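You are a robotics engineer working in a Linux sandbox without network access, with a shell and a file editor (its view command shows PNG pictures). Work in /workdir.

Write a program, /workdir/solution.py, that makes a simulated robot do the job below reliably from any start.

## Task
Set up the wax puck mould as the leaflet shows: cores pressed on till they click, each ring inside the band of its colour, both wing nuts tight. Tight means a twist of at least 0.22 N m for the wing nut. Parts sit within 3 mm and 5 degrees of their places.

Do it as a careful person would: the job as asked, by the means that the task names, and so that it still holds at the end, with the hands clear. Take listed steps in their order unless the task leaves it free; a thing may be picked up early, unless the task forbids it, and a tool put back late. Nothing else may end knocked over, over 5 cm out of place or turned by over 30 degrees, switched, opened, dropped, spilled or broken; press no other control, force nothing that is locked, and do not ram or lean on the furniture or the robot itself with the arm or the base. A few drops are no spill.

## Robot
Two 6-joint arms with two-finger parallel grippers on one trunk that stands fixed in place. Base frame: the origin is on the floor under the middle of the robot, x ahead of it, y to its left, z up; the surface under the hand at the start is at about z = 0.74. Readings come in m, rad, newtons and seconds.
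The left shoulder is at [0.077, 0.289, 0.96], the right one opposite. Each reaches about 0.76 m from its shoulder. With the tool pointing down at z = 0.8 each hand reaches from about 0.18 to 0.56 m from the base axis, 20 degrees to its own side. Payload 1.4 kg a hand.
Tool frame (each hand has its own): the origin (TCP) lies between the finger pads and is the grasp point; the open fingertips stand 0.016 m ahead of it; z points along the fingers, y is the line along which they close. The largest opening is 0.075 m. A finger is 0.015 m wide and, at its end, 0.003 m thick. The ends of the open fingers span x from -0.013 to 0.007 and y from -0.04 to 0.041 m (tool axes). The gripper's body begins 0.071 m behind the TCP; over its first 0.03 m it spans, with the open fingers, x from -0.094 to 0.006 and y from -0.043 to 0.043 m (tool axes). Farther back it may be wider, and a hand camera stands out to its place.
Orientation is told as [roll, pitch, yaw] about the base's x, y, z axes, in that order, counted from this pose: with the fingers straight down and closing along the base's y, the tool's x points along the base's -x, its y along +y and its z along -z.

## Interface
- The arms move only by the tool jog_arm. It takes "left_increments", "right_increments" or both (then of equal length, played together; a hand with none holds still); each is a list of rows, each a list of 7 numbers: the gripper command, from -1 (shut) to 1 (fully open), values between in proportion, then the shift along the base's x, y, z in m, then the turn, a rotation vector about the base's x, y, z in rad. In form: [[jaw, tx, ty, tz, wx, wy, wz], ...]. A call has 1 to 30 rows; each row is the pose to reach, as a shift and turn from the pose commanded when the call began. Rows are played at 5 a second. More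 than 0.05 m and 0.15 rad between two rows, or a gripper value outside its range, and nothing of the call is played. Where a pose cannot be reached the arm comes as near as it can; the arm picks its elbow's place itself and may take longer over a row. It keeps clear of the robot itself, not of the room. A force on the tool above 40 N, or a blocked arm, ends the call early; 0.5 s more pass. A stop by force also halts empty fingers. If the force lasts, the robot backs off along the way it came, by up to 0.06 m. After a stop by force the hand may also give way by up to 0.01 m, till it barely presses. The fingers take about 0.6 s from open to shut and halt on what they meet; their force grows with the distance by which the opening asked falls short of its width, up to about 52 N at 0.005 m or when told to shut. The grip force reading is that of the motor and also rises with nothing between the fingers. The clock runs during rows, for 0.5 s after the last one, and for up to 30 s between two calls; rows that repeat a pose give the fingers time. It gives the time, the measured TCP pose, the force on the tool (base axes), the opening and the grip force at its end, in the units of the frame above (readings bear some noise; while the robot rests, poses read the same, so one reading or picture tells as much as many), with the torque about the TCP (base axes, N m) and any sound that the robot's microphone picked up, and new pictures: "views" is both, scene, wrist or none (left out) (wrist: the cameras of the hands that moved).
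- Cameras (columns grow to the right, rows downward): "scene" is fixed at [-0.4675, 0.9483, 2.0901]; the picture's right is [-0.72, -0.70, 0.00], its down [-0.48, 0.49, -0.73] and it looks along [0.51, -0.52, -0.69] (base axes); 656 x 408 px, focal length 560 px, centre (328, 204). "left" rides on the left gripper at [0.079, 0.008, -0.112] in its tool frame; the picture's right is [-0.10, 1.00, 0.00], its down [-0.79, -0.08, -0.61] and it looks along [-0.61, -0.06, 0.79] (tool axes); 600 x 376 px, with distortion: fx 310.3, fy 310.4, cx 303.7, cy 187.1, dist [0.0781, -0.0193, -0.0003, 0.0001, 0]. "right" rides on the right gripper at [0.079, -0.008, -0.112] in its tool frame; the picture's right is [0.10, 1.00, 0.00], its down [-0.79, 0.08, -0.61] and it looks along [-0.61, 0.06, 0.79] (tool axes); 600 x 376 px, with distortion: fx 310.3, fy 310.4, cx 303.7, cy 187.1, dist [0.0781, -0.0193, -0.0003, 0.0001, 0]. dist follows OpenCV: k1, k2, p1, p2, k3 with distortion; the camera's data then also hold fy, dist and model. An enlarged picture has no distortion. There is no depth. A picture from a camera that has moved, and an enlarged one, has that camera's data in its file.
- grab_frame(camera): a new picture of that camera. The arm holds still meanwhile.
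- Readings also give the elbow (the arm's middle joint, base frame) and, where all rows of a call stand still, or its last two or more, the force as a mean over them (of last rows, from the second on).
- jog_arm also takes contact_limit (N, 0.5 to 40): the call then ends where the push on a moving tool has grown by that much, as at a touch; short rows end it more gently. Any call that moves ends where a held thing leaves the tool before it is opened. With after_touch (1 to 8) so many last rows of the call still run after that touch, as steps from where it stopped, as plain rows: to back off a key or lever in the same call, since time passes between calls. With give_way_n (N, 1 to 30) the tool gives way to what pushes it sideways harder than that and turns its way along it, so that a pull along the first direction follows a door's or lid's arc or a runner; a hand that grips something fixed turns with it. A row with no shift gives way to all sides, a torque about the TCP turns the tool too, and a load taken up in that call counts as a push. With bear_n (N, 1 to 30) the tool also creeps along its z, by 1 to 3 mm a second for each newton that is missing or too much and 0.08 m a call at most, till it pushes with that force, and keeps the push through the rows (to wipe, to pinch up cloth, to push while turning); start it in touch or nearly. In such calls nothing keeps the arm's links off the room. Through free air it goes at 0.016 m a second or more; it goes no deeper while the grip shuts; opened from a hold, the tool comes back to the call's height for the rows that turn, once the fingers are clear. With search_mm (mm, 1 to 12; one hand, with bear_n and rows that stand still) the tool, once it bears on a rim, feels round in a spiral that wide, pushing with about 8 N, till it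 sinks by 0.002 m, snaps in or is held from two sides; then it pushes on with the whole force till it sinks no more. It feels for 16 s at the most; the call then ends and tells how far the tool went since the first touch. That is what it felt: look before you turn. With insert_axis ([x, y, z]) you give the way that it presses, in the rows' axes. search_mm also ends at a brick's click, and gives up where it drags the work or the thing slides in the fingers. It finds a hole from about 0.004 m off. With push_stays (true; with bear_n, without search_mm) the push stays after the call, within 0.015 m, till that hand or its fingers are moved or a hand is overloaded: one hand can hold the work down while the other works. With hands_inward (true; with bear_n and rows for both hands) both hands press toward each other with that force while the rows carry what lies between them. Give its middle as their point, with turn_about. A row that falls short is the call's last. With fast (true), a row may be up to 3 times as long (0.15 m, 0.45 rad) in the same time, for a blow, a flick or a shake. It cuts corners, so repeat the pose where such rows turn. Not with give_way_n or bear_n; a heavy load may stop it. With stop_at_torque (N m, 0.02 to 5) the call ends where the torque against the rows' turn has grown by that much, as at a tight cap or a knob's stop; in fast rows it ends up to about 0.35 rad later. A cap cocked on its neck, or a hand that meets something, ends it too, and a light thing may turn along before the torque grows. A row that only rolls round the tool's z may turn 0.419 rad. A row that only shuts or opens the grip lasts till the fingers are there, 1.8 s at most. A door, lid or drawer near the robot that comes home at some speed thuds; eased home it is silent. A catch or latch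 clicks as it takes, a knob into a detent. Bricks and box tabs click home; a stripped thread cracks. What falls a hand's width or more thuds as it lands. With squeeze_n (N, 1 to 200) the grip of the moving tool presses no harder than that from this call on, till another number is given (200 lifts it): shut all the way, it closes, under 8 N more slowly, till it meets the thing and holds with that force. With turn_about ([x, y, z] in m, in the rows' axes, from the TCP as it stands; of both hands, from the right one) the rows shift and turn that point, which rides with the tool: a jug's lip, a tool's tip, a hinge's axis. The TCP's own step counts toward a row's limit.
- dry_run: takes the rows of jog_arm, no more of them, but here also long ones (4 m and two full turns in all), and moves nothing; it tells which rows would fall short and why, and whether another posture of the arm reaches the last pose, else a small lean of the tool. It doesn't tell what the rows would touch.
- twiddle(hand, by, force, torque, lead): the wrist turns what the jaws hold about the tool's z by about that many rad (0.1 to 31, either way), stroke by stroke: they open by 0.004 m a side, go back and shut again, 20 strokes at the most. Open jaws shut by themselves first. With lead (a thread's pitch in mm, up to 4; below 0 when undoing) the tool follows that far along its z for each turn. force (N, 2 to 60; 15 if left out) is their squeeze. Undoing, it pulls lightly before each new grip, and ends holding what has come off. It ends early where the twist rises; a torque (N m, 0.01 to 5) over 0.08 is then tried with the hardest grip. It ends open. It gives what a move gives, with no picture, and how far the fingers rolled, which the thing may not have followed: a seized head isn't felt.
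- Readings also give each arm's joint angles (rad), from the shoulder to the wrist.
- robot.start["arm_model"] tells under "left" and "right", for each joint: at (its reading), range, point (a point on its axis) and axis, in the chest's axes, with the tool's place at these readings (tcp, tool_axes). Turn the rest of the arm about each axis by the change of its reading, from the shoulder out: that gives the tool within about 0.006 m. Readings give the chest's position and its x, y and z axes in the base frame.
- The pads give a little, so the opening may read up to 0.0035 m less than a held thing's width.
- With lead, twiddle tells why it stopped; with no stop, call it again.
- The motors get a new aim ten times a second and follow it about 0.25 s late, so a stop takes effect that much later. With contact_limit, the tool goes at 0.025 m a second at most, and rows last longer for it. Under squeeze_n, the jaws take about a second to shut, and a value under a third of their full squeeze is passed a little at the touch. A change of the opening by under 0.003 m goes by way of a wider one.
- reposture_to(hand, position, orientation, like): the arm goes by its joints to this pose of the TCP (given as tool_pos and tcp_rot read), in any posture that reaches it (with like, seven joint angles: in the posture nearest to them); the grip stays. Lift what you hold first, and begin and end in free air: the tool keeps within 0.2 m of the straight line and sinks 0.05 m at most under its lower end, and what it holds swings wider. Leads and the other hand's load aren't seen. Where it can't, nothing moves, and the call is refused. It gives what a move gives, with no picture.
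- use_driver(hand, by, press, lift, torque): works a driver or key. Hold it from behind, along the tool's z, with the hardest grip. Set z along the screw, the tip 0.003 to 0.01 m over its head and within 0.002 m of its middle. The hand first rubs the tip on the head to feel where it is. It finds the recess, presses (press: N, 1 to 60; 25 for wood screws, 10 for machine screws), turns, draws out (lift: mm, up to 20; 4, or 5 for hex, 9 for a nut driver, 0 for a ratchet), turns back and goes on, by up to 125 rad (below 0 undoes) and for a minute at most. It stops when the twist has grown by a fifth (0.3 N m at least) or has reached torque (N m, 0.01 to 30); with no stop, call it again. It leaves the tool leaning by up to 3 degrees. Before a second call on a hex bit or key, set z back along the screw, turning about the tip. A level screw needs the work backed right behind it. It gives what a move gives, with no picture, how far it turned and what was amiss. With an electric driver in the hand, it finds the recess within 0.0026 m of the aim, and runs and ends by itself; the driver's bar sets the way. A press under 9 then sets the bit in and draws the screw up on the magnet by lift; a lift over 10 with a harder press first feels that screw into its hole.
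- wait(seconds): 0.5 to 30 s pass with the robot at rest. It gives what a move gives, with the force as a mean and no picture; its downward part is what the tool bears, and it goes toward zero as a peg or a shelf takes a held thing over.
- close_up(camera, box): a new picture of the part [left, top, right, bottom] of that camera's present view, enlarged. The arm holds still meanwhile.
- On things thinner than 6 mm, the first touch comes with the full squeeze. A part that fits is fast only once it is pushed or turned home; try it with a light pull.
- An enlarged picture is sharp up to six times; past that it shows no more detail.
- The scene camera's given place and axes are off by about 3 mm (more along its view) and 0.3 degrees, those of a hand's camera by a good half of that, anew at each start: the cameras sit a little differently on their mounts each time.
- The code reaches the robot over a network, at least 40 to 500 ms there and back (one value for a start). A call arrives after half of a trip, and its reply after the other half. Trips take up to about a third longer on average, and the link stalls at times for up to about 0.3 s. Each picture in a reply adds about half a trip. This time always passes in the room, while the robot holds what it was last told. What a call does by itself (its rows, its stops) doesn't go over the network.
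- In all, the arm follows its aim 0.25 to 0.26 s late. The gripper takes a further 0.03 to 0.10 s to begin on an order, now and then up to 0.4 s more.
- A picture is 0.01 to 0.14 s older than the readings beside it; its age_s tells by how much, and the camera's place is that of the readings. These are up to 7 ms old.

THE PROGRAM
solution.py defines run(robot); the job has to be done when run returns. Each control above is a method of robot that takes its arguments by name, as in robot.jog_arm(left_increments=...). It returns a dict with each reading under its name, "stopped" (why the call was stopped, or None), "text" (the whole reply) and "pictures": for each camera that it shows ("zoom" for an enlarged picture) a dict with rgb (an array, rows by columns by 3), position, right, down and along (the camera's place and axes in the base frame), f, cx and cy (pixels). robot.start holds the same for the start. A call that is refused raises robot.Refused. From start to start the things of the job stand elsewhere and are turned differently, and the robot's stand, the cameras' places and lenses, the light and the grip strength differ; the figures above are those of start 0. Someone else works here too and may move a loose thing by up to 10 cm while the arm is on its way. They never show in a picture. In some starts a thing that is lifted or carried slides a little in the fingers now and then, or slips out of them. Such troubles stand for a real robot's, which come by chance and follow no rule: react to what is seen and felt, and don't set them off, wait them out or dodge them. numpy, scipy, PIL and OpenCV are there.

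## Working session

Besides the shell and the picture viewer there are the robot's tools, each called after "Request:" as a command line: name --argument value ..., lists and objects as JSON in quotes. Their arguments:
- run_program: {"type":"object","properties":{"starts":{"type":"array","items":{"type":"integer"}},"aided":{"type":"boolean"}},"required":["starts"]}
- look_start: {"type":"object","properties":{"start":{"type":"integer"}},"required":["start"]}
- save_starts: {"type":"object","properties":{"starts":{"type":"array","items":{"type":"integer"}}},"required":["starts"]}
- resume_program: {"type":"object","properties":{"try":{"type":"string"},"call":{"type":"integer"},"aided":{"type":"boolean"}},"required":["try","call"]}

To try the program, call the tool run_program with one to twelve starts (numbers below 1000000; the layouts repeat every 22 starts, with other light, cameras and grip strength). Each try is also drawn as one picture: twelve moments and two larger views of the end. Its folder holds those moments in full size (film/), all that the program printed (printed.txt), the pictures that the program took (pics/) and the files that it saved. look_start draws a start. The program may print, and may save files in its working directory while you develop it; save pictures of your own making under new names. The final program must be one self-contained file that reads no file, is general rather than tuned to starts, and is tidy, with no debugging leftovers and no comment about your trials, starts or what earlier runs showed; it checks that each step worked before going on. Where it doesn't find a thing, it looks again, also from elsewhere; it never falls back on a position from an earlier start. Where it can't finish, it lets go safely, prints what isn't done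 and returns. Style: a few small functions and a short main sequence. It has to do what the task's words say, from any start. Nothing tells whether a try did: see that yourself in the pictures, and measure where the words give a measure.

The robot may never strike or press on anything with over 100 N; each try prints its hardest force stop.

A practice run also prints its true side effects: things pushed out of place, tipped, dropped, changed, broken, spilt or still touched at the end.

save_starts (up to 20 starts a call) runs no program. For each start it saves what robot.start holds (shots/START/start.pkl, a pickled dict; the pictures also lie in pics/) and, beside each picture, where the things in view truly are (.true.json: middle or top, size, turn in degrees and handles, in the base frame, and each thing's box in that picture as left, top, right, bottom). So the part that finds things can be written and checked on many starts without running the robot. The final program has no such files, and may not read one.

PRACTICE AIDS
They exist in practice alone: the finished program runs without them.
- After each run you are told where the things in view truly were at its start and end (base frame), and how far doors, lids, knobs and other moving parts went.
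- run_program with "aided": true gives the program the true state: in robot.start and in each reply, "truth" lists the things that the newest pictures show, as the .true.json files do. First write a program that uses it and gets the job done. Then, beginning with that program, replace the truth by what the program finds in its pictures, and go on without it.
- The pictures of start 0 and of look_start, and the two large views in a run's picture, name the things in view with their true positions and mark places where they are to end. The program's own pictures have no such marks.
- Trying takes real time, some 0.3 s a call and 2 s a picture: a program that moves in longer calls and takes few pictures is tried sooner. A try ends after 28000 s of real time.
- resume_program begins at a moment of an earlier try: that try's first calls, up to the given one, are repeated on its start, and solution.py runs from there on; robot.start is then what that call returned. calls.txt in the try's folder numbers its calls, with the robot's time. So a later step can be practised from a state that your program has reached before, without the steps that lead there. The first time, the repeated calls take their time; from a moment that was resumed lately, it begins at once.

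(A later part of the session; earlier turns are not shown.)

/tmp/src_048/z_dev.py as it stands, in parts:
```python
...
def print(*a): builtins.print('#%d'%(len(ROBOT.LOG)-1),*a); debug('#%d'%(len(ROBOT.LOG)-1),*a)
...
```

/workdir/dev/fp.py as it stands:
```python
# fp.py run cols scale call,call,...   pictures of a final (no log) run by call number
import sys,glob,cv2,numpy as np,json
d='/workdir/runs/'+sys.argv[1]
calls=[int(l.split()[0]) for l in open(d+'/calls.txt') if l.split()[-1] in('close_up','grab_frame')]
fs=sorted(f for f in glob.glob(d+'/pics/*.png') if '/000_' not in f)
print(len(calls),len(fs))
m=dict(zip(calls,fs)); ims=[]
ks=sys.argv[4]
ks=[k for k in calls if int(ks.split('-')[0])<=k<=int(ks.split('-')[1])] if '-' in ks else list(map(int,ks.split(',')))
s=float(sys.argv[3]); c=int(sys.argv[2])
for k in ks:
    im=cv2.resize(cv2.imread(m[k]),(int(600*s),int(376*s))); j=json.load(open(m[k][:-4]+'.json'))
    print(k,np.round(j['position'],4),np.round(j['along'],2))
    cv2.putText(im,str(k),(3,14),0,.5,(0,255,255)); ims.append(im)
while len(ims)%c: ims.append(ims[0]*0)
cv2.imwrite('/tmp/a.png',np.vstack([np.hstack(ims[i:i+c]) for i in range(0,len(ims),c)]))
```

View /tmp/a.png

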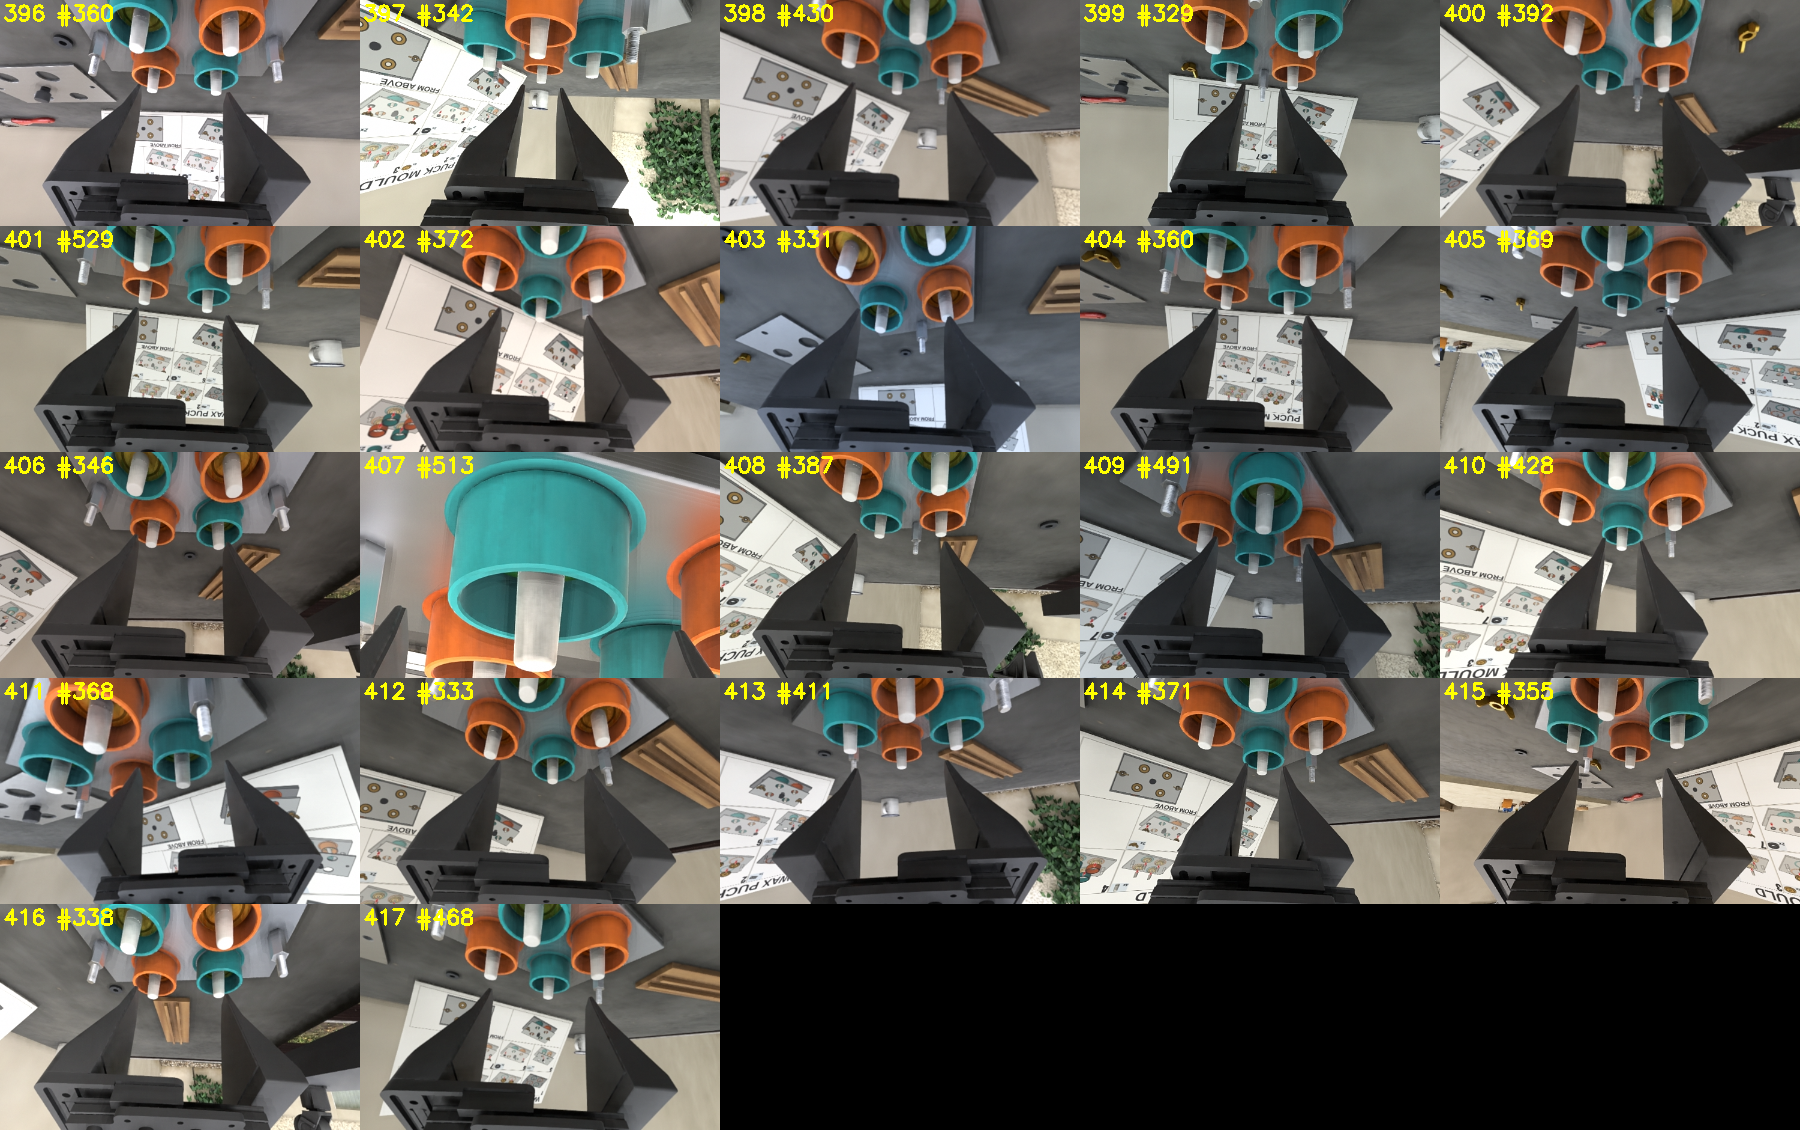

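```bash
cd /workdir/runs; for r in 049_start397 050_start407 050_start409 050_start417; do echo $r; python3 - $r <<'E'
import sys
L=[l.split() for l in open(sys.argv[1]+'/calls.txt')]
s=''.join({'jog_arm':'j','close_up':'c','grab_frame':'g'}.get(l[-1],'?') for l in L)
import re
print([ (int(L[m.start()][0]),L[m.start()][1]) for m in re.finditer(r'(j{1,3}cc){8}',s)])
E
done
```

```text
049_start397
[(28, '69.4'), (421, '845.7'), (550, '1171.6')]
050_start407
[(28, '70.2'), (67, '158.8'), (445, '929.0')]
050_start409
[(28, '69.5'), (362, '661.6'), (457, '891.3')]
050_start417
[(28, '80.2'), (326, '709.9'), (440, '1051.7')]
```

```bash
cd /workdir/dev; python3 fp.py 049_start397 6 .5 408-420 >/dev/null; cp /tmp/a.png /tmp/b1.png; python3 fp.py 049_start397 6 .5 538-549 >/dev/null; cp /tmp/a.png /tmp/b2.png; python3 fp.py 050_start407 6 .5 434-444 >/dev/null; cp /tmp/a.png /tmp/b3.png; python3 fp.py 050_start409 6 .5 440-456 >/dev/null; cp /tmp/a.png /tmp/b4.png; python3 fp.py 050_start417 6 .5 415-439 >/dev/null; cp /tmp/a.png /tmp/b5.png; python3 -c "
import cv2,numpy as np
cv2.imwrite('/tmp/a.png',np.vstack([cv2.imread('/tmp/b%d.png'%k) for k in range(1,6)]))"
```

```text
(no output)
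```

View /tmp/a.png

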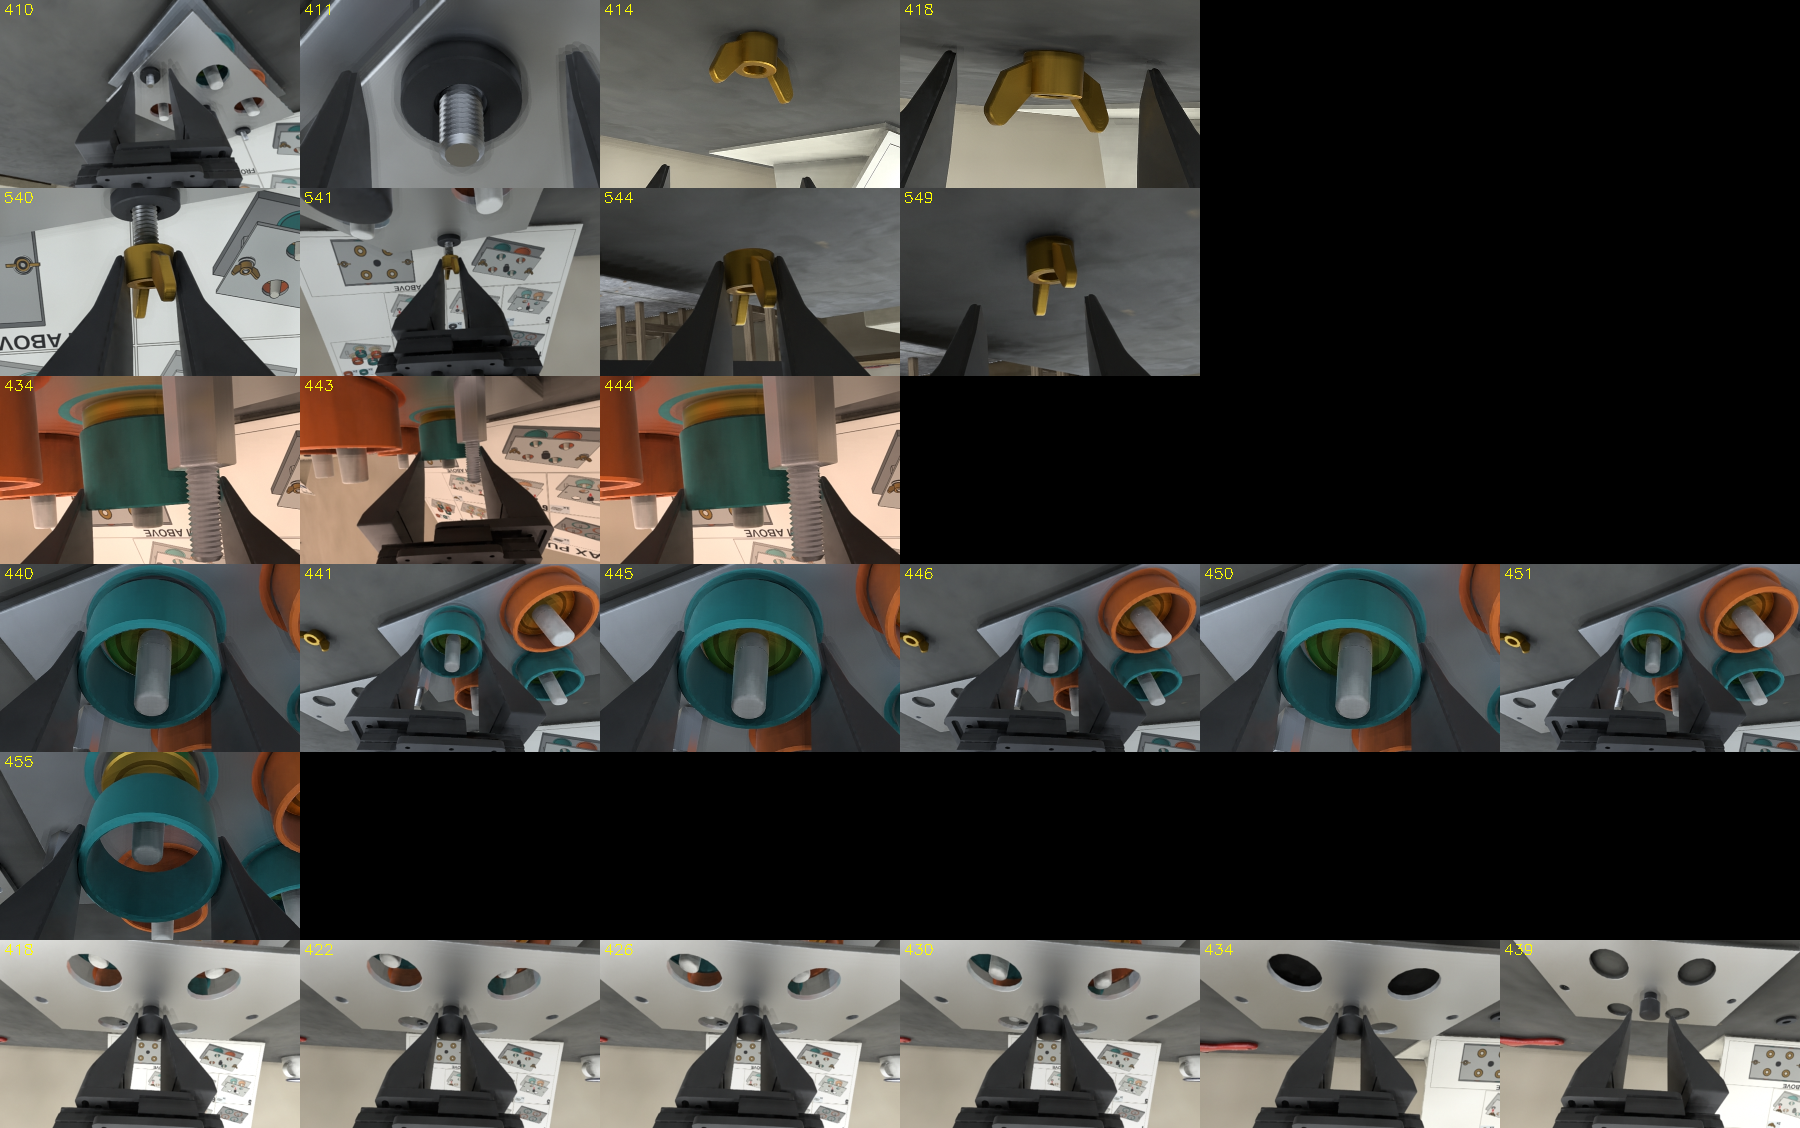

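```bash
cd /workdir; cmp solution.py /tmp/final_049.py && cmp solution.py runs/050_start417/solution.py && echo same; grep -n -i -E "open\(|pickle|truth|debug|sleep|trial|start [0-9]|layout|run [0-9]|todo|import " solution.py; grep -n "print" solution.py; cat src/c_sight.py; grep -c "left the tool" runs/049_*/printed.txt runs/050_*/printed.txt | grep -v ":0"; grep -h Setback runs/049_*/printed.txt runs/050_*/printed.txt | sed 's/row [0-9]* ([a-z]* hand)//' | sort | uniq -c; grep -L Setback runs/049_*/printed.txt runs/050_*/printed.txt | wc -l
```

```text
same
2:from contextlib import suppress
3:from dataclasses import dataclass, replace
4:from functools import lru_cache
5:from itertools import product
6:from typing import Callable
8:import cv2
9:import numpy as np
10:from scipy.ndimage import gaussian_filter1d, maximum_filter
11:from scipy.optimize import least_squares, linear_sum_assignment
12:from scipy.spatial.transform import Rotation
1463:            return print("The mould is set up.")
1465:            print("Setback:", trouble)
1467:    print("Not done:", ", ".join(left_to_do(bench)))


@lru_cache(16)
def tints(view):
    """Maps of how brassy, orange, teal and light the picture is, with its colour cast taken out."""
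    soft = cv2.GaussianBlur(view.rgb, (0, 0), 1) + 5
    hue, saturation, value = cv2.split(cv2.cvtColor(soft / np.median(soft[::4, ::4], (0, 1)), cv2.COLOR_RGB2HSV))

    def near(middle, width, least):
        return np.exp(-np.square(((hue - middle) / width) ** 2)) * np.clip((saturation - least) / .15, 0, 1)
    return {"brass": near(45, 11, .35), "orange": near(19, 13, .2), "teal": near(180, 25, .15), "light": np.log(value)}


def likely_places(view, kind, foot):
    """The poses at a given height at which the picture's colours best suit a kind of thing, with their scores."""
    cell = 2 * MM if kind.radius < .1 else 4 * MM
    table = grid(np.arange(.16, .84, .02), spread(.76, .02), [foot])
    table = table[view.shows(table)]
    if not len(table):
        return []
    xs, ys = (np.arange(low - .02, high + .02, cell) for low, high in zip(table.min(0)[:2], table.max(0)))
    cells = grid(xs, ys, [foot]).reshape(len(xs), len(ys), 3)
    maps = tints(view)
    layers = {(tint, height): sample(maps[tint], view.pixels(cells + height * Z), 0)
              for tint, _, height, _, _ in kind.marks}
    yaws = np.arange(0, np.pi, 2 * cell / kind.radius) if kind.oblong else [0]
    scores = np.zeros((len(yaws), len(xs), len(ys)), np.float32)
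    for score, yaw in zip(scores, yaws):
        for tint, radius, height, weight, at in kind.marks:
            for step in np.rint(carried(turn(Z, yaw), circle(radius, 0, 12, at)[:, :3]) / cell).astype(int):
                score += weight / 12 * np.roll(layers[tint, height], -step[:2], (0, 1))
    best = scores.max(0) * view.shows(cells + kind.height / 2 * Z)
    peaks = np.argwhere((best > .4) & (best == maximum_filter(best, int(.03 / cell))))
    peaks = sorted(map(tuple, peaks), key=lambda peak: -best[peak])[:2 if kind.radius > .1 else 8]
    return [(best[peak], shift(cells[peak]) @ turn(Z, yaws[scores[(...,) + peak].argmax()])) for peak in peaks]


def scored(view, kind, tint, pose, share):
    return Thing(kind, pose, min(tint, 1) * share * edge_scores(view, pose, outline_of(kind.edges, view, pose), 1))


def sightings(view, kind, feet, doubt):
    """What may be things of a kind in a picture, standing at one of these heights, scored by colours and edges."""
    found = [scored(view, kind, tint, *locate(view, guess, kind.edges, doubt)[:2])
             for foot in feet for tint, guess in likely_places(view, kind, foot)]
    return likeliest(found, lambda point: view.pixels(point) * view.pixel_size(found[0].middle))


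def unsteady(pose):
    return abs(np.sin(2 * tilt_of(pose))) > .25


def weighed(kind, pose, share):
    """A fit's pose and share, less something if the thing neither stands nor lies flat, or sinks into the table."""
    sunk = max(TABLE - .004 - kind.floor(pose), 0)
    return pose, (share - .1 * unsteady(pose) - 10 * sunk) * (tilt_of(pose) < kind.topple + .1)


def tumbled(view, kind, pose):
    """Locates a thing near a pose, however it may be tilted; returns what weighed does."""
    middle, step = up(kind.height / 2), .0045 / max(kind.radius, kind.height / 2)
    tilts = grid(spread(kind.topple, step), spread(kind.topple, step), [0])
    spins = turn(tilts[norm(tilts, axis=1) < kind.topple])[:, None] @ turn(Z, spread(kind.oblong, 1) * 1.3 * step)
    guesses, fits = levelled(pose @ middle) @ spins @ inv(middle), []
    for some in unsteady(guesses), ~unsteady(guesses):
        rough = locate(view, guesses[some], kind.edges, doubt(6, 12, .15, .15))[0]
        for farther in np.outer(spread(.09, .02), place_of(rough @ middle - view.pose)):
            fits.append(weighed(kind, *locate(view, shift(farther) @ rough, kind.edges, doubt(1, 3, .1, .039))[:2]))
    return max(fits, key=lambda fit: fit[1])


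def fallen_sightings(view, kind, known):
    """What may be things of a kind, other than the known ones, that lie anyhow and on anything."""
    def new(point):
        apart = [norm(view.pixels(point) - view.pixels(thing.middle)) * view.pixel_size(point) for thing in known]
        return min(apart, default=1) > .015 and norm(abs(point[:2]) - shoulder(1)[:2]) < .7

    blob = replace(kind, marks=[(tint, radius, 0, weight, at) for tint, radius, _, weight, at in kind.marks])
    for level in {.009, max(kind.seat, .009)}:
        for tint, middle in likely_places(view, blob, BASE_TOP + level):
            if new(place_of(middle)):
                thing = scored(view, kind, tint + .15, *tumbled(view, kind, middle @ up(-kind.height / 2)))
                if new(thing.middle):
                    yield Thing(kind, rested(thing.pose), .65 * thing.score, True)


def likeliest(things, where=lambda point: point[:2]):
    """The convincing sightings, best first, with one left of those that lie together."""
    kept = []
    for thing in sorted(things, key=lambda thing: -thing.score):
        if all(norm(where(thing.middle) - where(other.middle)) > max(thing.kind.radius, .02) for other in kept):
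            kept.append(thing)
    return [thing for thing in kept if thing.score > (.12 if thing.kind.radius > .1 else .2 if thing.fallen else .25)]
runs/049_start401/printed.txt:2
runs/049_start402/printed.txt:1
runs/050_start407/printed.txt:1
runs/050_start410/printed.txt:1
runs/050_start417/printed.txt:1
      1 Setback: no loose disc is in sight
      6 Setback: stopped in : the held thing left the tool; the commanded pose is now the measured one
      1 Setback: the base is not where it was
      1 Setback: the clamp plate does not go on
      1 Setback: the clamp plate is not where it was
      1 Setback: the orange ring is not where it was
      1 Setback: the teal ring does not go on
      1 Setback: the teal ring does not sit in its place
      2 Setback: the teal ring is not where it was
      1 Setback: the wing nut is not in the hand
      1 Setback: the wing nut is not where it was
13
```

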